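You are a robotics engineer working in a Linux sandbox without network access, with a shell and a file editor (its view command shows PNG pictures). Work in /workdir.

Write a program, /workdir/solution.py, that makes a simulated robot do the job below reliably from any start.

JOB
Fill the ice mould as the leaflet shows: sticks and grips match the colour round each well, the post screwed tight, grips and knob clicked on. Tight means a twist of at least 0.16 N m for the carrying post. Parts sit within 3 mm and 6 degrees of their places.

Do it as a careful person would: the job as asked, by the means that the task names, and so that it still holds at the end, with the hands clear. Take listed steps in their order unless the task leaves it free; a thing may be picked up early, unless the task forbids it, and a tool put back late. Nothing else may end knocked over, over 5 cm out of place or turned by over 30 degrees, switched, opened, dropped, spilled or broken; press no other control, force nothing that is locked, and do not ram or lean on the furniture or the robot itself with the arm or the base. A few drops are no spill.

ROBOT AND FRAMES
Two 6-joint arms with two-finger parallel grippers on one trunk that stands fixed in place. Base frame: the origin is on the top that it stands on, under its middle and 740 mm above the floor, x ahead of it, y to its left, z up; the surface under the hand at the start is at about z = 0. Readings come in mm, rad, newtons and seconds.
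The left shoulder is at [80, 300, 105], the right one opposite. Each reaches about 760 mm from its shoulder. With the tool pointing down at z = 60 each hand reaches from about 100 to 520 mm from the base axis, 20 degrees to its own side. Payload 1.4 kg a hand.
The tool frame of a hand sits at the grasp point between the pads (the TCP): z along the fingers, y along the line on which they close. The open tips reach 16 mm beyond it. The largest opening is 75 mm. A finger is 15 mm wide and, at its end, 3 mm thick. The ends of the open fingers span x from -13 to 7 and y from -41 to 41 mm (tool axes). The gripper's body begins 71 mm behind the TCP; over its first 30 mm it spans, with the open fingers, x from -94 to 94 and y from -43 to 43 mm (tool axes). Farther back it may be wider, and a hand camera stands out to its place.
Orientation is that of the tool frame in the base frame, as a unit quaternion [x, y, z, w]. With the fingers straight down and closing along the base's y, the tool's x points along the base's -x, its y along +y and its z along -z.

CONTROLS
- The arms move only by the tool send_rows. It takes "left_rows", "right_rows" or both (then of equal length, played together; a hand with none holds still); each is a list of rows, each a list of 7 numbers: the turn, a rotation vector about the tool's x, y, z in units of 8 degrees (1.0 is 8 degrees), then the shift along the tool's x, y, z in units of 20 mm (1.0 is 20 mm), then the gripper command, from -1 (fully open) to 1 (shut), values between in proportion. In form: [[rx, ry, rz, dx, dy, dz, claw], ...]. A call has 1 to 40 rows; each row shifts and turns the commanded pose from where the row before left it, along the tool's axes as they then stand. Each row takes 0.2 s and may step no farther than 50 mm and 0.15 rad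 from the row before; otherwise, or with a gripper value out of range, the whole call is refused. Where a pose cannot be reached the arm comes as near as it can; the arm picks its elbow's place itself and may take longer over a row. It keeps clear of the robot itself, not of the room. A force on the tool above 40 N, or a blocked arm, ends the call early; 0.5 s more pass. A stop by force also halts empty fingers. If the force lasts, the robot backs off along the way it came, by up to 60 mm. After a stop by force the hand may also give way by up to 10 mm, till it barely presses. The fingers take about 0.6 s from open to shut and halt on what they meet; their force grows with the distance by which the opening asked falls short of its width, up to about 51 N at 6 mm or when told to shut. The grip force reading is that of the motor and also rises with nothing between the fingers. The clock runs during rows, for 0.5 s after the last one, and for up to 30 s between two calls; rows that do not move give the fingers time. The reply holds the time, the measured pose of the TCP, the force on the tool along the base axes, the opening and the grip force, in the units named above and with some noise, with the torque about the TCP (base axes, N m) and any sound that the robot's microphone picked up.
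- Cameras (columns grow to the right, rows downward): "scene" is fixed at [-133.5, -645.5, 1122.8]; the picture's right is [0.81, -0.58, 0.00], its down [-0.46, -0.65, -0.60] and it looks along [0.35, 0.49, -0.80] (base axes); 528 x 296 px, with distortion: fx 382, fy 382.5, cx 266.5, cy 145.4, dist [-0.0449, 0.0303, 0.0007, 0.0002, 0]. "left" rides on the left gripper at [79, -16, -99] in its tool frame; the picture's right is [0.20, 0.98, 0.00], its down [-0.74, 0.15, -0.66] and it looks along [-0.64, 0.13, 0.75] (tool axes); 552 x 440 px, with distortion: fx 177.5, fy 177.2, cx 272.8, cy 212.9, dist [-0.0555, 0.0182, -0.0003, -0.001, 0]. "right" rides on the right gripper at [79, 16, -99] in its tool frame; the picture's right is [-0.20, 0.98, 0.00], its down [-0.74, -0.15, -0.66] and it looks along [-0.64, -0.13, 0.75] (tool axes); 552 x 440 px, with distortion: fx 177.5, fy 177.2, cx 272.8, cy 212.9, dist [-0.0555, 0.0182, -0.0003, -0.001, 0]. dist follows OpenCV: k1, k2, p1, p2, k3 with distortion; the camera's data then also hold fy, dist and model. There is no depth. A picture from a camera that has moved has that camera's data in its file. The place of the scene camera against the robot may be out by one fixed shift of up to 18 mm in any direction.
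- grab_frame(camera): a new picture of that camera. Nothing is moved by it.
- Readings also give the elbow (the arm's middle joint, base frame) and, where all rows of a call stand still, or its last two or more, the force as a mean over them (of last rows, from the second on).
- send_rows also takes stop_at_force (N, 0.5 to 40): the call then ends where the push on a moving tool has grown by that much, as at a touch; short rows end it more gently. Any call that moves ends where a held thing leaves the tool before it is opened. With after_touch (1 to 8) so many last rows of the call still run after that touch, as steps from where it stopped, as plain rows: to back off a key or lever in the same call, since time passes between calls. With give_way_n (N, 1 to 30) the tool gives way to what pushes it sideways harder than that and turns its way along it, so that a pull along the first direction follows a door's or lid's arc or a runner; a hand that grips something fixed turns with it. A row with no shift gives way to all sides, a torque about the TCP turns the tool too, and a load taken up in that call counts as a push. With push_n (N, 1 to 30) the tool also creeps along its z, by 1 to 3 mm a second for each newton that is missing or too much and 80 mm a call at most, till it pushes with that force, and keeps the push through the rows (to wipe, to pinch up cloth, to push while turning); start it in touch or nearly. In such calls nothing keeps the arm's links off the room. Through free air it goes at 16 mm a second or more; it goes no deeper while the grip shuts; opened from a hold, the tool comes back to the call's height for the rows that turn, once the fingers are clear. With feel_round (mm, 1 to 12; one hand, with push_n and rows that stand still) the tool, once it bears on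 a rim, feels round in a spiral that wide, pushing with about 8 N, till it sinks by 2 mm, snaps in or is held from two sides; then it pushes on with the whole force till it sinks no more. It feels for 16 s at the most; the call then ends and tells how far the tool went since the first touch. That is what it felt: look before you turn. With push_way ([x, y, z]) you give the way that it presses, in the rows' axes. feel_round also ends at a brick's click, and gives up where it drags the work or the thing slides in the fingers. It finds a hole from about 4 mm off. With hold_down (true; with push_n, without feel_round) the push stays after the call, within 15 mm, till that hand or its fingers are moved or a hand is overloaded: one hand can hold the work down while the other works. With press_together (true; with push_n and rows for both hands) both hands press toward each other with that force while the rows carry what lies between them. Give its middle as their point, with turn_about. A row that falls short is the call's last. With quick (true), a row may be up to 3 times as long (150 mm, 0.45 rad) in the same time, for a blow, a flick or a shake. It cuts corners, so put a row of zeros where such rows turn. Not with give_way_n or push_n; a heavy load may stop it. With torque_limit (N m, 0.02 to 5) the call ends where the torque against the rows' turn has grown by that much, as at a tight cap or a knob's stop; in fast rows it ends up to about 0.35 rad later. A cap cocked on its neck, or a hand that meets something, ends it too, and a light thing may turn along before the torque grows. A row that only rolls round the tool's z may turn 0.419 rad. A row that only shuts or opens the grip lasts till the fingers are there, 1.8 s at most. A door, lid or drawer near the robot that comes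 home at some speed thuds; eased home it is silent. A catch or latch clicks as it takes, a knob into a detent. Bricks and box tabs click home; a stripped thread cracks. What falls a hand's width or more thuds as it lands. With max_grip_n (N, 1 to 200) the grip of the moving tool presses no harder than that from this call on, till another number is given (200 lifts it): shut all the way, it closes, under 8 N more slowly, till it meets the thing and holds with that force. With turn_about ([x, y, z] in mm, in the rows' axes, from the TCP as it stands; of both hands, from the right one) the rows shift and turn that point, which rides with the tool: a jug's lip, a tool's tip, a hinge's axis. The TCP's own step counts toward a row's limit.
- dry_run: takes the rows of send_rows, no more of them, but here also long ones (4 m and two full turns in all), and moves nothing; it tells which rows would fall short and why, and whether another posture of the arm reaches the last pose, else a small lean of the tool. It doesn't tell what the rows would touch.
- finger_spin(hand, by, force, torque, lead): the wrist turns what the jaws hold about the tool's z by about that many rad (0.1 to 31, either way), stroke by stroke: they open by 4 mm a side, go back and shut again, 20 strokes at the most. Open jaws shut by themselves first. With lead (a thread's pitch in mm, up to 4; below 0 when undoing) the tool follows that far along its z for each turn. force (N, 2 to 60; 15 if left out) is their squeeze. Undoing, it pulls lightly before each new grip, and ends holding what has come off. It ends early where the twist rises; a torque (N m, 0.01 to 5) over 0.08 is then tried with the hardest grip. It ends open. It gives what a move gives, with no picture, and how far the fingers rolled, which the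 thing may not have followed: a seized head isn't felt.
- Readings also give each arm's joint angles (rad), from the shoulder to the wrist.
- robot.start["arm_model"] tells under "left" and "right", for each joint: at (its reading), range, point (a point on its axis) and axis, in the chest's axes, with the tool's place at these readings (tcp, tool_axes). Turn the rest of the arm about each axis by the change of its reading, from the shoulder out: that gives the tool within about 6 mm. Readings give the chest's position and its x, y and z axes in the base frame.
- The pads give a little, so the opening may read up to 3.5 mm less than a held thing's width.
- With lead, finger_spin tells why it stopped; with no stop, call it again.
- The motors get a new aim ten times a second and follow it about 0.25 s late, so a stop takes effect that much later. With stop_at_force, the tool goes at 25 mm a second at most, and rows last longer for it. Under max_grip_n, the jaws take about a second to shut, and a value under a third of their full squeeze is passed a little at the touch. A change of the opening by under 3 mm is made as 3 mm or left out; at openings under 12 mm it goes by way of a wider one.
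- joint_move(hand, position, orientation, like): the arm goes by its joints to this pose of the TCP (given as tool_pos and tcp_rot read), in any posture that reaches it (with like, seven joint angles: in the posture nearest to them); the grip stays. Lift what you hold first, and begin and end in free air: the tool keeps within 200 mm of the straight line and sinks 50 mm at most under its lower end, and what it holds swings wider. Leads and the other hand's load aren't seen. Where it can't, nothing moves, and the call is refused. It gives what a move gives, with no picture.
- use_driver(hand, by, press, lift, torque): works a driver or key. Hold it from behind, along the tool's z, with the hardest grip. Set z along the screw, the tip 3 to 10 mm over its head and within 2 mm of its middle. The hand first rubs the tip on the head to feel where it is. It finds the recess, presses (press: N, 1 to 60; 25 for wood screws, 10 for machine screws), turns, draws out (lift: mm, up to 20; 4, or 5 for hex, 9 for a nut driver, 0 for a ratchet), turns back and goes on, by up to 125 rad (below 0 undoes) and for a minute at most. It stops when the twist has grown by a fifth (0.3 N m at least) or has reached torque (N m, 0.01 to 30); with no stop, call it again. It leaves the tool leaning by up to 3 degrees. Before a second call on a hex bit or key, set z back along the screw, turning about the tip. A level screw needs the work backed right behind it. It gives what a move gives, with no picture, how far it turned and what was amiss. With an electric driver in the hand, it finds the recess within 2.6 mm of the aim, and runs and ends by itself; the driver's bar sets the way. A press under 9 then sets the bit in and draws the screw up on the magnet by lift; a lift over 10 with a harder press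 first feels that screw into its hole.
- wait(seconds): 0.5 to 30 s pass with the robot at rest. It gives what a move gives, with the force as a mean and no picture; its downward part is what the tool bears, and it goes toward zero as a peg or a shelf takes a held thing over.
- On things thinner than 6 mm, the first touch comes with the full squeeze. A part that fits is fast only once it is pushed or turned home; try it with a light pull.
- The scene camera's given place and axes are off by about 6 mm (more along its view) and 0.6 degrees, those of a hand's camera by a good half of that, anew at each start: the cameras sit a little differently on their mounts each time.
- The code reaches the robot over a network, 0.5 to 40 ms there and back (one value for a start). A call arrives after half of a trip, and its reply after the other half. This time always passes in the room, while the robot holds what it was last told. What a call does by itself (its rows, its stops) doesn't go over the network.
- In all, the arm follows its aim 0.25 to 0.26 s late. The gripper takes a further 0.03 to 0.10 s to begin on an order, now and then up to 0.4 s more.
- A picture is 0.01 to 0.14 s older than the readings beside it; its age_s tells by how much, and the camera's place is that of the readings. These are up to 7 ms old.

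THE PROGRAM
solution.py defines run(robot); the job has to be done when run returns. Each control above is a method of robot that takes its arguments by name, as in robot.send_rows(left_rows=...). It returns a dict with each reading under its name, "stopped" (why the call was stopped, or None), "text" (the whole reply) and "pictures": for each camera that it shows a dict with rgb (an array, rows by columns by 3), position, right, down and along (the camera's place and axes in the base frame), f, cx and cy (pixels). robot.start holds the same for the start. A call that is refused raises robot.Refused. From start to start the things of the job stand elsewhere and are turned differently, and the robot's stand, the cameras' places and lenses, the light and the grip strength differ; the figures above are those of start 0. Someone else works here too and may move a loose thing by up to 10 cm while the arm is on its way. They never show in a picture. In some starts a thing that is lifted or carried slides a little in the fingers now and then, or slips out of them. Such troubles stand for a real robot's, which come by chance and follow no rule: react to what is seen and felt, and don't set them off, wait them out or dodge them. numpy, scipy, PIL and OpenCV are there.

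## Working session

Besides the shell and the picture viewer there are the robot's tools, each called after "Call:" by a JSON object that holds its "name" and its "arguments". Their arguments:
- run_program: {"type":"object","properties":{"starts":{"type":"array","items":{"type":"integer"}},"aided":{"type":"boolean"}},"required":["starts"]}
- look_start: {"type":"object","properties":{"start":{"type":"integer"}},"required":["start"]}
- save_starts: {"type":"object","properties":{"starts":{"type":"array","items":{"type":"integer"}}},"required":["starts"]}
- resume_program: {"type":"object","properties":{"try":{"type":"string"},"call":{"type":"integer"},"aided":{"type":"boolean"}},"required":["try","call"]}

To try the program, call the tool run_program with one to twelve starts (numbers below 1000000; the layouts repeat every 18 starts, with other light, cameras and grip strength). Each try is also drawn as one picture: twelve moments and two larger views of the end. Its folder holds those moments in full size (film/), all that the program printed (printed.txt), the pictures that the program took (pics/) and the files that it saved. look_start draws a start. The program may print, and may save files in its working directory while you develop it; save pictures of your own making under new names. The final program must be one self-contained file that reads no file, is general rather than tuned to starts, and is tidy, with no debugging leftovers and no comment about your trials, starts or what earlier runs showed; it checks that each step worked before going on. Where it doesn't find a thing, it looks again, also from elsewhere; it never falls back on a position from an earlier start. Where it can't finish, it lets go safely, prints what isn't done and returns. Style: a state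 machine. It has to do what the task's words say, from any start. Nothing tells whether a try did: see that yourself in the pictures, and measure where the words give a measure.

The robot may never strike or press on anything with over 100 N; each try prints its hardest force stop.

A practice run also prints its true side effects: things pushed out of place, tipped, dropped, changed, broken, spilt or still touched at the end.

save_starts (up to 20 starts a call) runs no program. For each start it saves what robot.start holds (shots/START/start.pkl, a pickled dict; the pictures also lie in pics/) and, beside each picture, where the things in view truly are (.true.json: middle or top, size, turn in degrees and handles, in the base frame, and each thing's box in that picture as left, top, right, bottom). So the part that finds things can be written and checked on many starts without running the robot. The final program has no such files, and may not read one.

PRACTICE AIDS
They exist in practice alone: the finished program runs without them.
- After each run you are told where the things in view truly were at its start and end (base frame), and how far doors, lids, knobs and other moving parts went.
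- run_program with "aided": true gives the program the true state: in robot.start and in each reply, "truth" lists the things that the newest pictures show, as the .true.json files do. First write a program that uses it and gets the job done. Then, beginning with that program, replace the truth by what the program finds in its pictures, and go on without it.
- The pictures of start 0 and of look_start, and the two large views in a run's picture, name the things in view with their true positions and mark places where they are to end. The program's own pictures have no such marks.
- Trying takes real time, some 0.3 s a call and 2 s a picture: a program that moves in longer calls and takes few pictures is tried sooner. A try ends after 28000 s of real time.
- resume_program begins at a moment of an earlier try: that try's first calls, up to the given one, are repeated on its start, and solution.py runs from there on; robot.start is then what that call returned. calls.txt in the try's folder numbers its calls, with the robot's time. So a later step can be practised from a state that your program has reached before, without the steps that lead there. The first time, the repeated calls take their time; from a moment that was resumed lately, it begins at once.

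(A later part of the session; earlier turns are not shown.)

```bash
cd /workdir && cat src/a_geom.py src/b_vision.py
```

```text
"""Fills the ice mould in the leaflet's order: post, tubes, sticks, grips, knob."""
import re
from collections import Counter, namedtuple
from contextlib import suppress
from enum import Enum, auto
from functools import lru_cache

import cv2
import numpy as np
from scipy.optimize import least_squares
from scipy.sparse.csgraph import dijkstra
from scipy.spatial.transform import Rotation

# ---------------------------------------------------------------- geometry (mm, rad)

UP = np.array([0.0, 0.0, 1.0])
FINGERS_DOWN = np.diag([-1.0, 1.0, -1.0])
SIDE = {"left": 1, "right": -1}
OTHER = {"left": "right", "right": "left"}

UPPER_ARM, FOREARM, FOREARM_RISE, WRIST_DROP = 264.0, np.hypot(245, 60), np.arctan2(60, 245), 74.0
WRIST_TO_TCP = np.array([44.0, 0.0, 166.3])
JOINT_MIN = np.array([-2.583, -1.536, 0.33, -1.536, 0.035, -2.059])
JOINT_MAX = np.array([3.019, 2.059, 3.054, 1.536, 3.107, 2.059])


def rot_x(a):
    c, s = np.cos(a), np.sin(a)
    return np.array([[1, 0, 0], [0, c, -s], [0, s, c]])


def rot_y(a):
    c, s = np.cos(a), np.sin(a)
    return np.array([[c, 0, s], [0, 1, 0], [-s, 0, c]])


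def rot_z(a):
    c, s = np.cos(a), np.sin(a)
    return np.array([[c, -s, 0], [s, c, 0], [0, 0, 1]])


def rot(vector):
    return cv2.Rodrigues(np.asarray(vector, float))[0]


def rotvec(matrix):
    return Rotation.from_matrix(matrix).as_rotvec()


def norm(v):
    return np.linalg.norm(v, axis=-1)


def unit(v):
    return v / (norm(v)[..., None] + 1e-12)


def wrap(angle, period=2 * np.pi):
    return (angle + period / 2) % period - period / 2


def level(angle):
    """Horizontal unit vector(s) with this heading."""
    return np.stack([np.cos(angle), np.sin(angle), np.zeros_like(angle)], -1)


def attitude(heading, lean):
    """Tool orientation: jaws level, fingers leaning from straight down toward the heading."""
    return rot_z(heading) @ rot_y(-lean) @ FINGERS_DOWN


class Pose:
    def __init__(self, p, R):
        self.p, self.R = np.array(p, float), R

    def __matmul__(self, other):
        return Pose(self.p + self.R @ other.p, self.R @ other.R)

    def __call__(self, points):
        return np.asarray(points, float) @ self.R.T + self.p

    def inverse(self):
        return Pose(-self.R.T @ self.p, self.R.T)

    def shifted(self, by):
        return Pose(self.p + by, self.R)

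    def turned(self, vector, about):
        R = rot(vector)
        return Pose(about + R @ (self.p - about), R @ self.R)

    def toward(self, other, share):
        return Pose(self.p + share * (other.p - self.p), rot(share * rotvec(other.R @ self.R.T)) @ self.R)


STILL = Pose(np.zeros(3), np.eye(3))


def chain(side, q):
    """The tool's pose, and a point on and the direction of each joint's axis."""
    s = SIDE[side]
    base = np.array([60.0, 300.0 * s, 105.0])
    R0 = rot_z(-s * q[0])
    shoulder = base + 20 * R0[:, 0]
    R = R0 @ rot_y(q[1])
    elbow = shoulder + UPPER_ARM * R[:, 2]
    R = R @ rot_y(q[2] - np.pi / 2)
    pitch = elbow + R @ [245.0, 0.0, 60.0]
    R3 = R @ rot_y(q[3] - np.pi / 2)
    wrist = pitch - WRIST_DROP * R3[:, 2]
    R4 = R3 @ rot_x(s * (q[4] - np.pi / 2))
    R = R4 @ rot_z(s * q[5]) @ FINGERS_DOWN
    points = np.array([base, shoulder, elbow, pitch, wrist, wrist])
    axes = np.array([-s * UP, R0[:, 1], R0[:, 1], R0[:, 1], s * R3[:, 0], s * R4[:, 2]])
    return Pose(wrist + R @ WRIST_TO_TCP, R), points, axes


def forward(side, q):
    return chain(side, q)[0]


def jacobian(side, q, point):
    _, points, axes = chain(side, q)
    return np.vstack([np.cross(axes, point - points).T, axes.T])


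def inverse(side, pose):
    """Joint angles (elbow up) for a tool pose, or None beyond the arm's length."""
    s = SIDE[side]
    wrist = pose.p - pose.R @ WRIST_TO_TCP - [60.0, 300.0 * s, 105.0]
    swing = np.arctan2(wrist[1], wrist[0])
    M = rot_z(-swing) @ pose.R @ FINGERS_DOWN
    pitch = np.arctan2(M[0, 2], M[2, 2])
    x = np.hypot(wrist[0], wrist[1]) - 20 + WRIST_DROP * np.sin(pitch)
    z = wrist[2] + WRIST_DROP * np.cos(pitch)
    span = np.hypot(x, z)
    if not 30 < span < UPPER_ARM + FOREARM:
        return None
    upper = np.arctan2(z, x) + np.arccos((UPPER_ARM ** 2 + span ** 2 - FOREARM ** 2) / (2 * UPPER_ARM * span))
    fore = FOREARM_RISE - np.arctan2(z - UPPER_ARM * np.sin(upper), x - UPPER_ARM * np.cos(upper))
    return np.array([-s * swing, np.pi / 2 - upper, fore + upper, pitch - fore + np.pi / 2,
                     np.pi / 2 - s * np.arcsin(M[1, 2]), s * np.arctan2(M[1, 0], M[1, 1])])


def joint_room(q):
    return -1.0 if q is None else min((q - JOINT_MIN).min(), (JOINT_MAX - q).min())


class Trouble(Exception):
    """A step can't go on as planned."""


# ---------------------------------------------------------------- pictures

BLOCK_RADIUS, BLOCK_TOP, WELL_CIRCLE, RING_RADIUS, TRAY_TOP = 100.0, 30.0, 63.7, 25.1, 4.0


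class View:
    """A picture, its lens, and the best known pose of its camera."""

    def __init__(self, picture):
        rgb = picture["rgb"].astype(np.float32)
        cast = rgb[385:435, 235:285].mean((0, 1)) * [0.975, 1.0, 1.01]   # the gripper's grey body
        self.rgb = (rgb * cast.mean() / cast).astype(np.float32)
        self.focal = np.array([picture["f"], picture.get("fy", picture["f"])])
        self.centre = np.array([picture["cx"], picture["cy"]])
        self.dist = np.array(picture.get("dist", np.zeros(5)), float)
        u, _, v = np.linalg.svd(np.array([picture["right"], picture["down"], picture["along"]], float).T)
        self.pose = Pose(picture["position"], u @ v)
        self.free = np.ones(self.rgb.shape[:2], np.float32)
        self.free[:4] = self.free[-4:] = self.free[:, :4] = self.free[:, -4:] = 0

    def pixels(self, points, pose=None):
        pose = pose or self.pose
        local = (np.asarray(points, float) - pose.p) @ pose.R
        depth = np.maximum(local[..., 2], 1e-3)
        x, y = np.clip(local[..., 0] / depth, -9, 9), np.clip(local[..., 1] / depth, -9, 9)
        k1, k2, p1, p2, k3 = self.dist
        r2 = np.minimum(x * x + y * y, 5.0)
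        gain = 1 + r2 * (k1 + r2 * (k2 + r2 * k3))
        return np.stack([x * gain + 2 * p1 * x * y + p2 * (r2 + 2 * x * x),
                         y * gain + p1 * (r2 + 2 * y * y) + 2 * p2 * x * y], -1) * self.focal + self.centre

    def sample(self, image, pixels):
        flat = pixels.reshape(-1, 2).astype(np.float32)
        count = len(flat)
        flat = np.vstack([flat, np.zeros((1024 - count % 1024, 2), np.float32)]).reshape(-1, 1024, 2)
        values = cv2.remap(image, flat, None, cv2.INTER_LINEAR, borderMode=cv2.BORDER_REPLICATE)
        return values.reshape(-1, *image.shape[2:])[:count].reshape(pixels.shape[:-1] + image.shape[2:])

    def sees(self, pixels):
        return self.sample(self.free, pixels) > 0.99

    def shows(self, points, pixels, solids, margin):
        """Which points are neither behind the hand nor behind one of the solids."""
        shown = self.sees(pixels)
        for solid in solids:
            shown &= ~solid.blocks(self.pose.p, points, margin)
        return shown

    def across(self, points, tangents, outward, pose=None):
        """Pixels of points on a curve, and the curve's outward normals in the picture."""
        at = self.pixels(points, pose)
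        along = self.pixels(points + 0.1 * tangents, pose) - at
        normals = unit(np.stack([along[..., 1], -along[..., 0]], -1))
        sign = ((self.pixels(points + 0.1 * outward, pose) - at) * normals).sum(-1)
        return at, normals * np.where(sign < 0, -1.0, 1.0)[..., None]

    def profiles(self, image, at, normals, reach):
        """Offsets along the normals, and the image's step (inside less outside) at each of them."""
        offsets = np.arange(-reach - 1, reach + 1.01, 0.25)
        values = self.sample(image, at[:, None] + offsets[:, None] * normals[:, None])
        return offsets[4:-4], values[:, :-8] - values[:, 8:]

    def saturation(self):
        return 1 - (self.rgb.min(2) + 12) / (self.rgb.max(2) + 12)


def peaks(offsets, strength, preference=1.0):
    """Place (finer than a pixel) and height of the best peak in each row."""
    best = (strength * preference).argmax(1)
    rows = np.arange(len(best))
    for _ in range(4):
        near = np.clip(best[:, None] + [0, -1, 1], 0, len(offsets) - 1)
        best = near[rows, strength[rows[:, None], near].argmax(1)]
    height = strength[rows, best]
    window = np.pad(strength, ((0, 0), (5, 5)))[rows[:, None], best[:, None] + np.arange(11)]
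    weight = np.maximum(window - 0.6 * height[:, None], 0)
    place = offsets[best] + 0.25 * (weight @ np.arange(-5, 6)) / (weight.sum(1) + 1e-9)
    return place, np.where((best > 0) & (best < len(offsets) - 1), height, 0.0)


def robust_step(slopes, errors, weights, prior_root, prior_errors, scale):
    """One outlier-proof least-squares step with a Gaussian prior; also gives the information matrix."""
    step = np.zeros(slopes.shape[1])
    for _ in range(6):
        w = weights / (1 + ((errors - slopes @ step) / scale) ** 2) ** 2
        information = slopes.T @ (slopes * w[:, None]) + prior_root.T @ prior_root
        step = np.linalg.solve(information, slopes.T @ (w * errors) + prior_root.T @ prior_root @ prior_errors)
    return step, information


class Block:
    def __init__(self, x, y, turn):
        self.centre, self.turn = np.array([x, y, BLOCK_TOP]), turn

    @staticmethod
    def at(frame):
        return Block(*frame.p[:2], np.arctan2(frame.R[1, 0], frame.R[0, 0]))

    def well(self, k):
        return self.centre + WELL_CIRCLE * level(self.turn + np.asarray(k) * np.pi / 3)

    def frame(self):
        return Pose(self.centre, rot_z(self.turn))


def search_block(view, pose):
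    """How well six coloured rings stand out at their best place in the picture, and that place."""
    cell, origin = 2.0, np.array([60.0, -380.0])
    x, y = np.meshgrid(origin[0] + cell * np.arange(260), origin[1] + cell * np.arange(360), indexing="ij")
    at = view.pixels(np.stack([x, y, np.full_like(x, BLOCK_TOP)], -1), pose)
    seen = view.sees(at)
    coloured = np.clip((view.sample(view.saturation(), at) - 0.22) / 0.13, 0, 1)
    radius = cell * np.hypot(*np.mgrid[-18:19, -18:19])

    def share(image, inner, outer):
        kernel = ((radius > inner) & (radius < outer)).astype(np.float32)
        return cv2.filter2D(image.astype(np.float32), -1, kernel / kernel.sum())

    ring = share(coloured * seen, 18.5, 25) - share(np.where(seen, coloured, 1), 27, 34)
    ring = cv2.blur(cv2.dilate(np.maximum(ring, 0), np.ones((3, 3))), (3, 3))
    padded, best = np.pad(ring, 40), (-1.0, None)
    for turn in np.radians(np.arange(0, 60, 2.0)):
        shifts = np.round(Block(0, 0, turn).well(np.arange(6))[:, :2] / cell).astype(int) + 40
        score = sum(padded[i:i + 260, j:j + 360] for i, j in shifts) / 6
        if score.max() > best[0]:
            best = (score.max(), Block(*(origin + cell * np.array(np.unravel_index(score.argmax(), score.shape))), turn))
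    return best


def fit_rings(view, block, solids=(), shift=6.0, tilt=0.02, reaches=(7, 4, 2.5, 2)):
    """The block's frame as the picture shows it, from the rings' outer edges; None if they don't fit."""
    outward = np.tile(level(np.arange(60) * np.pi / 30), (6, 1))
    points = np.repeat(block.well(np.arange(6)), 60, 0) + RING_RADIUS * outward
    tangents = np.cross(UP, outward)
    chroma = view.rgb.max(2) - view.rgb.min(2)
    prior = np.diag([1 / shift, 1 / shift, 1 / shift, 1 / tilt, 1 / tilt, 1 / max(tilt, shift / 150), 1 / 0.15])
    total, pose = np.zeros(7), view.pose
    for reach in reaches:
        at, normals = view.across(points, tangents, outward, pose)
        open_ = view.shows(points, at, solids, 2.0)
        if open_.sum() < 30:
            return None
        at, normals, used = at[open_], normals[open_], points[open_]
        errors, height = peaks(*view.profiles(chroma, at, normals, reach))
        errors -= total[6]
        found = height > 10
        moves = [pose.shifted(0.01 * e) for e in np.eye(3)] + [pose.turned(1e-4 * e, block.centre) for e in np.eye(3)]
        slopes = np.stack([((view.pixels(used, moved) - at) * normals).sum(1) / size
                           for moved, size in zip(moves, [0.01] * 3 + [1e-4] * 3)] + [np.ones(len(at))], 1)
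        step, _ = robust_step(slopes, errors, found / 0.3 ** 2, prior, -total, max(reach / 2.5, 0.7))
        total += step
        pose = view.pose.turned(total[3:6], block.centre).shifted(total[:3])
    agree = found & (abs(errors - slopes @ step) < 0.6)
    if agree.sum() < 30 or agree.mean() < 0.55:
        return None
    return view.pose @ pose.inverse() @ block.frame()


def find_block(view, solids, turn):
    """The block's frame, wherever it is in the picture and though the camera's tilt is badly known; or None.

    Of the six like frames it is that nearest to the given turn; the solids stand in it."""
    across, given = np.cross(UP, unit(view.pose.R[:, 2] * [1, 1, 0])), view.pose
    poses = [given.turned(tilt * across, given.p).shifted(-160 * tilt * UP) for tilt in (0, 0.05, -0.05, 0.1, -0.1)]
    (_, block), view.pose = max(((search_block(view, pose), pose) for pose in poses), key=lambda found: found[0][0])
    block.turn = turn + wrap(block.turn - turn, np.pi / 3)
    frame = fit_rings(view, block, [part.moved(block.frame()) for part in solids], 15, 0.06, (10, 7, 4, 2.5, 2, 2))
    frame, view.pose = frame and given @ view.pose.inverse() @ frame, given
    return frame
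```

```bash
cd /workdir && cat src/c_parts.py src/d_hand.py
```

```text
# ---------------------------------------------------------------- parts

# Each shape is a stack of cylinders (radius, from, to), measured from its foot.
SHAPES = {
    "post": [(9.7, 0, 79), (13.6, 79, 100), (5.0, 100, 114)],
    "tube": [(14.3, 0, 2.5), (17.0, 2.5, 50)],
    "stick": [(8.8, 0, 2.5), (10.7, 2.5, 60), (9.3, 60, 61.5)],
    "grip": [(20.7, 0, 29), (19.3, 29, 30.5), (8.0, 30.5, 48), (6.9, 48, 49)],
    "knob": [(14.2, 0, 1), (15.2, 1, 18.5), (19.4, 18.5, 20), (21.0, 20, 28.5), (18.4, 28.5, 31)],
}
TOP_EDGES = {"post": ("plain", 13.3, 100), "tube": ("ridge", 15.25, 50), "stick": ("plain", 9.3, 61.5)}
COLLAR = {"post": 18, "stick": 12}
WEIGHTS = {"post": 1.5}
COLOURS = ("purple", "orange", "green")

# grasp: height of the pads above the part's foot; opening: of the jaws, to go round it.
# Then heights of its foot above the block: where it meets what it goes on, and at home; and the steps by which
# it is lowered, each as the height aimed at and the height that it has to get below.
Handling = namedtuple("Handling", "grasp opening entry seat steps")
HANDLING = {
    "post": Handling(88, 44, 14, 0, ((6.5, 10.5), (1, 9))),
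    "tube": Handling(36, 48, 0, -19, ((-8, -4), (-20, -14))),
    "stick": Handling(53, 36, 31, -15, ((22.5, 26.5), (-4, 4))),
    "grip": Handling(45, 32, 43, 20, ((24, 27.9),)),
    "knob": Handling(22, 56, 114, 100, ((106.5, 110.5), (100, 107))),
}
HIDDEN = {"tube": 21, "stick": 48}   # so much of a seated part is out of sight
CLICKING = ("grip", "knob")
HOVER = 40.0


class Part:
    def __init__(self, kind, colour, foot, axis=UP):
        self.kind, self.colour, self.foot, self.axis = kind, colour, np.array(foot, float), unit(np.array(axis, float))
        self.shape = SHAPES[kind]
        self.height, self.radius = self.shape[-1][2], max(step[0] for step in self.shape)

    def __str__(self):
        return " ".join(filter(None, [self.colour, self.kind]))

    def moved(self, pose):
        return Part(self.kind, self.colour, pose(self.foot), pose.R @ self.axis)

    def shifted(self, by):
        return Part(self.kind, self.colour, self.foot + by, self.axis)

    def middle(self):
        return self.foot + self.axis * self.height / 2

    def width(self, height):
        """What the pads feel at this height over the foot."""
        return 2 * max((radius for radius, low, high in self.shape if low - 4 < height < high + 6), default=-FULL_GAP)

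    def surface(self):
        return np.vstack([self.circle(radius, height, 0, 8)[0] for radius, low, high in self.shape
                          for height in np.linspace(low, high, int((high - low) / 20) + 2)])

    def cylinders(self):
        """Upright cylinders (x, y, radius, top) that contain the part."""
        return [[*self.foot[:2], radius, self.foot[2] + high] for radius, _, high in self.shape
                if not any(wider > radius and higher > high for wider, _, higher in self.shape)]

    def blocks(self, eye, points, margin, beyond=1.0):
        """Whether the line of sight to each point (or so many times as far) passes through the part."""
        start, rays = eye - self.foot, points - eye
        z, dz = start @ self.axis, rays @ self.axis
        dz = np.where(abs(dz) < 1e-6, 1e-6, dz)
        start, rays = start - z * self.axis, rays - dz[:, None] * self.axis
        a, b = (rays * rays).sum(1) + 1e-9, rays @ start
        hit = np.zeros(len(points), bool)
        for radius, low, high in self.shape:
            root = b * b - a * (start @ start - (radius + margin) ** 2)
            half = np.sqrt(np.maximum(root, 0))
            t0, t1 = (low - margin - z) / dz, (high + margin - z) / dz
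            enter = np.maximum(np.maximum((-b - half) / a, np.minimum(t0, t1)), 0)
            leave = np.minimum(np.minimum((half - b) / a, np.maximum(t0, t1)), beyond)
            hit |= (root > 0) & (enter < leave)
        return hit

    def outline(self, eye, spacing=2.0):
        """Points on the part's silhouette, the directions along it, and those out of it."""
        toward = eye - self.foot
        toward = toward - (toward @ self.axis) * self.axis
        pieces = []
        for radius, low, high in self.shape:
            pieces += [self.circle(radius, low, -1, spacing), self.circle(radius, high, 1, spacing)]
            if norm(toward) > 1.05 * radius:
                heights = np.arange(low + spacing, high - spacing / 2, spacing)[:, None]
                for graze in np.arccos(radius / norm(toward)) * np.array([1, -1]):
                    radial = rot(graze * self.axis) @ unit(toward)
                    pieces.append(np.broadcast_arrays(self.foot + heights * self.axis + radius * radial, self.axis, radial))
        edge = np.concatenate(pieces, 1)
        return edge[:, ~self.blocks(eye, edge[0] + 0.05 * edge[2], 0.0, beyond=9.0)]

    def circle(self, radius, height, facing, spacing):
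        u = unit(np.cross(self.axis, [0.8, 0.5, 0.3]))
        angles = np.arange(0, 2 * np.pi, spacing / radius)[:, None]
        radial = np.cos(angles) * u + np.sin(angles) * np.cross(self.axis, u)
        return np.array([self.foot + height * self.axis + radius * radial, np.cross(self.axis, radial), radial + facing * self.axis])

    def edges(self, eye, sunk):
        """The edges to be looked for, each with the way in which it shows; the lowest so many mm are out of sight."""
        outline = self.outline(eye)
        heights = (outline[0] - self.foot) @ self.axis
        if self.kind not in TOP_EDGES:
            return [("colour", outline[:, heights > sunk])]
        style, radius, height = TOP_EDGES[self.kind]
        top = self.circle(radius, height, 0, 1.5)
        return [("plain" if self.kind == "post" else "colour", outline[:, (heights > sunk) & (abs(heights - height) > 0.1)]),
                (style, top[:, ~self.blocks(eye, top[0] + 0.1 * self.axis, 0.0)])]


# The colour of each part: direction in RGB, range of brightness, and the angle at which a colour is no longer like it.
NEUTRAL = (0.577, 0.577, 0.577)
LOOKS = {
    ("stick", "green"): ((0.56, 0.76, 0.33), 50, 170, 0.22), ("grip", "green"): ((0.44, 0.80, 0.41), 110, 300, 0.22),
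    ("stick", "orange"): ((0.89, 0.44, 0.13), 140, 290, 0.25), ("grip", "orange"): ((0.85, 0.48, 0.20), 180, 350, 0.18),
    ("stick", "purple"): ((0.81, 0.35, 0.46), 55, 180, 0.25), ("grip", "purple"): ((0.64, 0.38, 0.67), 110, 340, 0.22),
    ("tube", None): (NEUTRAL, 250, 400, 0.13), ("knob", None): (NEUTRAL, 170, 450, 0.09), ("post", None): (NEUTRAL, 130, 450, 0.11),
}


def likeness(rgb, kind, colour):
    """From 0 to 1, how much each pixel has the part's hue."""
    direction, low, _, limit = LOOKS[kind, colour]
    brightness = norm(rgb) + 1e-3
    angle = np.arccos(np.minimum(rgb @ unit(np.array(direction)) / brightness, 1))
    return (np.clip(1 - angle / limit, 0, 0.8) / 0.8 * (brightness > 0.6 * low)).astype(np.float32)


def edge_strength(view, part, style, at, normals, reach):
    """How much each place along the normals looks like the part's edge; 1 is just enough."""
    offsets, change = view.profiles(view.rgb, at, normals, reach)
    if style == "plain":
        return offsets, norm(change) / 10
    if style == "ridge":
        blue = cv2.GaussianBlur(np.ascontiguousarray(view.rgb[..., 2]), (0, 0), 0.7)
        inner, middle, outer = (view.sample(blue, at[:, None] + (offsets[:, None] + d) * normals[:, None]) for d in (-3, 0, 3))
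        return offsets, np.sqrt(np.maximum(middle - inner, 0) * np.maximum(middle - outer, 0)) / 4
    direction, low, high, _ = LOOKS[part.kind, part.colour]
    direction = unit(np.array(direction, np.float32))
    unlike = norm(view.rgb - np.clip(view.rgb @ direction, low, high)[..., None] * direction)
    toward = np.maximum(-view.profiles(unlike, at, normals, reach)[1], 0)
    return offsets, toward / 4 if part.kind == "tube" else np.sqrt(toward * norm(change)) / 12


class Fit:
    """A part moved onto its edges in a picture.

    The columns of spread are the likely moves: shifts of the part's middle and turns about it.
    shown is the share of its edges that is in view, agreed the share of those that fits,
    and ends_agreed the same for the edges that the third move shifts."""

    def __init__(self, view, part, spread, others=(), sunk=-1.0, reaches=(5, 3, 2)):
        self.part, self.shown, self.agreed, self.ends_agreed, self.covariance = part, 0.0, 0.0, 0.0, spread @ spread.T
        middle, total = part.middle(), np.zeros(spread.shape[1] + 1)

        def motion(x):
            move = spread @ x[:-1]
            return STILL.turned(move[3:], middle).shifted(move[:3])

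        for reach in reaches:
            now, rows, count = motion(total), [], 0
            for style, (points, tangents, outward) in part.moved(now).edges(view.pose.p, sunk):
                at, normals = view.across(points, tangents, outward)
                shown = view.shows(points, at, others, 2.0)
                count += len(shown)
                if not shown.any():
                    continue
                points, at, normals = now.inverse()(points[shown]), at[shown], normals[shown]
                offsets, strength = edge_strength(view, part, style, at, normals, reach)
                errors, height = peaks(offsets, strength, np.exp(-(offsets / reach) ** 2 / 2))
                slopes = [((view.pixels(motion(total + 1e-3 * e)(points)) - at) * normals).sum(1) / 1e-3
                          for e in np.eye(len(total))[:-1]]
                swell = 0.0 if style == "ridge" else 0.25
                rows += list(np.column_stack([errors - swell * total[-1], height > 1, *slopes, np.full(len(at), swell)]))
            if len(rows) < 15:
                return
            rows = np.array(rows)
            errors, found, slopes = rows[:, 0], rows[:, 1], rows[:, 2:]
            step, information = robust_step(slopes, errors, found / 0.8 ** 2, np.eye(len(total)), -total, max(reach / 2, 1.0))
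            total += step
        self.part, self.shown = part.moved(motion(total)), len(rows) / count
        fitting = found * (abs(errors - slopes @ step) < 0.9)
        self.agreed, self.ends_agreed = np.mean(fitting), np.average(fitting, weights=abs(slopes[:, 2]))
        self.covariance = spread @ np.linalg.inv(information)[:-1, :-1] @ spread.T


def standing(aside, up):
    return np.diag([aside, aside, up, 0, 0, 0])[:, :3]


def slides(load, gap):
    """How far a held part (tool frame) may have slid along its axis, going by the gap between the fingers."""
    height = (PAD - load.foot) @ load.axis
    return [slide for slide in (0, 3.5, *np.arange(-3.5, -30, -3.5)) if abs(load.width(height - slide) - gap) < 5]


def fit_load(view, tool, load, solids, settle):
    """The held part (tool frame): as it was, unless the picture shows clearly that it has slid or swivelled.

    With settle, a good fit close by is taken as well."""
    part, jaws, pad = load.moved(tool), tool.R[:, 1], tool(PAD)
    moves = np.vstack([np.array([np.cross(jaws, part.axis), jaws, part.axis]).T, np.zeros((3, 3))])
    fits = {slide: Fit(view, part.shifted(slide * part.axis), moves * [1.3 if settle else 0.6, 0.4, 1.2], solids)
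            for slide in slides(load, view.gap)}
    best, stay = max(fits.values(), key=lambda fit: fit.ends_agreed * (fit.shown > 0.15)), fits.get(0)
    if stay is None or best.shown > 0.15 and best.ends_agreed > max(0.5, stay.ends_agreed + 0.25):
        return best.part.moved(tool.inverse())
    if settle:
        return stay.part.moved(tool.inverse()) if stay.agreed > 0.62 else load
    moves = np.column_stack([moves * [0.3, 0.4, 1.0], 0.05 * np.r_[np.cross(jaws, part.middle() - pad), jaws]])
    best = max((Fit(view, part.moved(STILL.turned(angle * jaws, pad)), moves, solids) for angle in (0, 0.06, -0.06)),
               key=lambda fit: fit.agreed)
    if best.shown > 0.48 and best.agreed > max(0.75, stay.agreed - 0.02) and norm(best.part.foot - part.foot) > 1.2:
        return best.part.moved(tool.inverse())
    return load


def ring_colours(view, frame, solids):
    """For each well, how much of its ring in the picture has each of the colours."""
    hues = np.array([LOOKS["grip", colour][0] for colour in COLOURS])
    hues, votes = unit(hues - hues.mean(1, keepdims=True)), np.zeros((6, 3))
    for k in range(6):
        points = frame(WELL_CIRCLE * level(k * np.pi / 3) + 21.5 * level(np.arange(24) * np.pi / 12))
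        at = view.pixels(points)
        rgb = view.sample(view.rgb, at)[view.shows(points, at, solids, 2.0)]
        votes[k] = (unit(rgb - rgb.mean(1, keepdims=True)) @ hues.T > 0.8).sum(0) / len(points)
    return votes


def standout(view, kind, colour, feet):
    """How well a part standing on each of the feet would stand out in the picture, and how far that counts."""
    radius, low, high = {"post": (13.6, 100, 100), "stick": (10.7, 14, 56), "knob": (21, 27, 31)}.get(kind, max(SHAPES[kind]))
    u = unit((view.pose.p - feet) * [1, 1, 0])[:, None]
    v = np.cross(UP, u)
    heights = np.linspace(low, high, 4)

    def mean(image, places):
        a, b, z = np.array(places).T[:, :, None]
        at = view.pixels(feet[:, None] + a * u + b * v + z * UP)
        seen = view.sees(at)
        return (view.sample(image, at) * seen).sum(1) / (seen.sum(1) + 1e-6), seen.mean(1)

    r, out, like = 0.65 * radius, radius + 5, likeness(view.rgb, kind, colour)
    inside, seen = mean(like, [(0, b, z) for b in (-r, r) for z in heights] + [(r, 0, low), (-r, 0, high), (0, 0, high)])
    around = [(0, b, z) for b in (-out, out) for z in heights] + [(-out, 0, high), (-0.7 * out, 0.7 * out, high), (-0.7 * out, -0.7 * out, high)]
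    outside, _ = mean(like, around + [(out, 0, -2)] * 2)
    score = inside - outside
    if kind == "post":
        shade = np.log(view.rgb.mean(2) + 10)
        shaft, beside = ([(0, b, z) for b in (-w, w) for z in (20, 35, 50, 65)] for w in (6, 16))
        score = 0.6 * score + np.clip(mean(shade, beside)[0] - mean(shade, shaft)[0], -0.3, 0.3)
    return score, (seen > 0.3) * seen ** 2


def steep(view, feet):
    """Whether the camera looks down on these places steeply enough to tell things apart."""
    toward = view.pose.p - feet
    return (toward[..., 2] > 0.62 * norm(toward)) & view.sees(view.pixels(feet + 25 * UP))


def search_parts(views, kind, colour, count, known, block):
    """Up to so many parts of one kind that stand on the table, apart from the known ones."""
    x, y = np.meshgrid(np.arange(70, 600, 3.0), np.arange(-640, 560, 3.0), indexing="ij")
    feet = np.stack([x, y, np.full_like(x, TRAY_TOP)], -1).reshape(-1, 3)
    feet = feet[norm((feet - block.centre)[:, :2]) > BLOCK_RADIUS + 5]
    total, weight = np.zeros(len(feet)), np.zeros(len(feet))
    for view in views:
        near = np.flatnonzero(steep(view, feet))
        score, counts = standout(view, kind, colour, feet[near])
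        total[near] += score * counts
        weight[near] += counts
    score, found = total / (weight + 0.6), []
    for part in known:
        score[norm((feet - part.foot)[:, :2]) < part.radius + 8] = 0
    for _ in range(count + 14):
        best = score.argmax()
        if len(found) == count or score[best] < 0.12:
            break
        fits = [Fit(view, Part(kind, colour, feet[best]), standing(4, 1.5), [*known, *found], COLLAR.get(kind, -1), (7, 5, 3, 2))
                for view in views if steep(view, feet[best])]
        weights = np.array([fit.shown ** 3 / norm(fit.covariance.diagonal()) ** 0.25 for fit in fits]) + 1e-9
        agreed = weights @ [fit.agreed for fit in fits] / weights.sum() if fits else 0.0
        good = agreed > (0.55 if colour else 0.66) and max(fit.shown for fit in fits) > 0.6
        score[norm(feet - feet[best]) < (32 if good else 14)] = 0
        if good:
            weights *= [fit.agreed ** 4 for fit in fits]
            found.append(Part(kind, colour, weights @ [fit.part.foot for fit in fits] / weights.sum()))
    return found


# ---------------------------------------------------------------- the hand's own shape (tool frame)

FULL_GAP = 75.0
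PAD = np.array([-1.0, 0.0, 10.0])


def finger_corners(gap, sign):
    """Corners of a finger and of the slide that carries it."""
    finger = [[7, 0, 16], [7, 2.5, 16], [-6, 0, 16], [7, 0, -58], [7, 24, -50], [-72, 0, -58], [-72, 4, -58], [-50, 0, -35]]
    slide = [[x, y, z] for x in (8, -80) for y in (-40, 26) for z in (-57, -72)]
    return [(np.array(corners, float) + [0, gap / 2, 0]) * [1, sign, 1] for corners in (finger, slide)]


def hand_mask(view, mount):
    """Zero where the hand covers the picture."""
    free = np.ones(view.rgb.shape[:2], np.uint8)
    body = np.array([[x, y, z] for x in (10, -90) for y in (-46, 46) for z in (-70, -170)], float)
    for corners in [*finger_corners(view.gap, 1), *finger_corners(view.gap, -1), body]:
        cv2.fillConvexPoly(free, cv2.convexHull(np.round(view.pixels(corners, mount)).astype(np.int32)), 0)
    return cv2.erode(free, np.ones((5, 5)), borderValue=0).astype(np.float32)


def fit_fingers(views, mount):
    """The camera's place on the hand (shift, turn) from the fingers' outlines, and its information matrix."""
    lines = [((6.8, 18.8, -40), (6.8, 7.8, -13.8), 1, 14), ((6.8, 6.5, -9.1), (6.8, 2.8, 11.5), 1, 10),
             ((-49.5, 1.9, -35), (-13.6, -0.5, 4.4), -1, 18), ((6, 1.4, 16), (6, 1.6, 16), 0, 1)]
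    points, tangents, outward = [], [], []
    for sign in (1, -1):
        for start, end, side, count in lines:
            line = (np.linspace(start, end, count) + [0, FULL_GAP / 2, 0]) * [1, sign, 1]
            points += list(line)
            tangents += [unit(np.subtract(end, start) * [1, sign, 1])] * count
            outward += [[0, side * sign, side == 0]] * count
    points, tangents, outward = np.array(points), np.array(tangents), np.array(outward, float)
    grey = np.mean([view.rgb.mean(2) for view in views], 0)
    view, total, prior = views[0], np.zeros(6), np.diag(1 / np.array([4, 4, 4, 0.004, 0.004, 0.004]))
    for reach in (12, 9, 6, 4, 3, 2):
        at, normals = view.across(points, tangents, outward, remount(mount, total))
        offsets, steps = view.profiles(grey, at, normals, reach)
        errors, height = peaks(offsets, -steps)
        slopes = np.stack([((view.pixels(points, remount(mount, total + 1e-4 * e)) - at) * normals).sum(1) / 1e-4
                           for e in np.eye(6)], 1)
        step, information = robust_step(slopes, errors, (height > 15) / 0.6 ** 2, prior, -total, reach / 3)
        total += step
    return total, information


def remount(mount, error):
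    return Pose(mount.p + error[:3], rot(error[3:]) @ mount.R)


@lru_cache
def hand_points(side, gap):
    """Points all over the hand's surface, camera included."""
    points = []
    for sign in (1, -1):
        for z in np.linspace(16, -58, 11):
            thick, back = np.interp(z, [-58, -50, -12, 16], [24, 23, 7, 2.5]), max(-6 - 0.88 * (16 - z), -75)
            points += [[7 + u * (back - 7), sign * (gap / 2 + thick * (1 - u) + 2.5 * u), z]
                       for u in np.linspace(0, 1, int((7 - back) / 10) + 2)]
            points += [[x, sign * gap / 2, z] for x in (7, back)]
        points += [[x, sign * y, -58] for x in np.linspace(-80, 7, 8) for y in (0, gap / 4, gap / 2, gap / 2 + 24)]
    points += [[x, y, z] for x in np.linspace(-90, 10, 9) for y in np.linspace(-43, 43, 7) for z in (-71, -86, -101)
               if z == -71 or x in (-90, 10) or abs(y) == 43]
    points += [[-44 + 33 * np.cos(a), 33 * np.sin(a), z] for z in range(-115, -200, -20) for a in np.arange(12) * np.pi / 6]
    points += [[x, -SIDE[side] * 0.19 * x + y, -112] for x in np.linspace(15, 80, 6) for y in (-9, 9)]
    around = unit(np.array([d for d in np.ndindex(3, 3, 3) if d != (1, 1, 1)]) - 1.0)
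    return np.vstack([points, [93, -SIDE[side] * 18, -110] + 19 * around])
```

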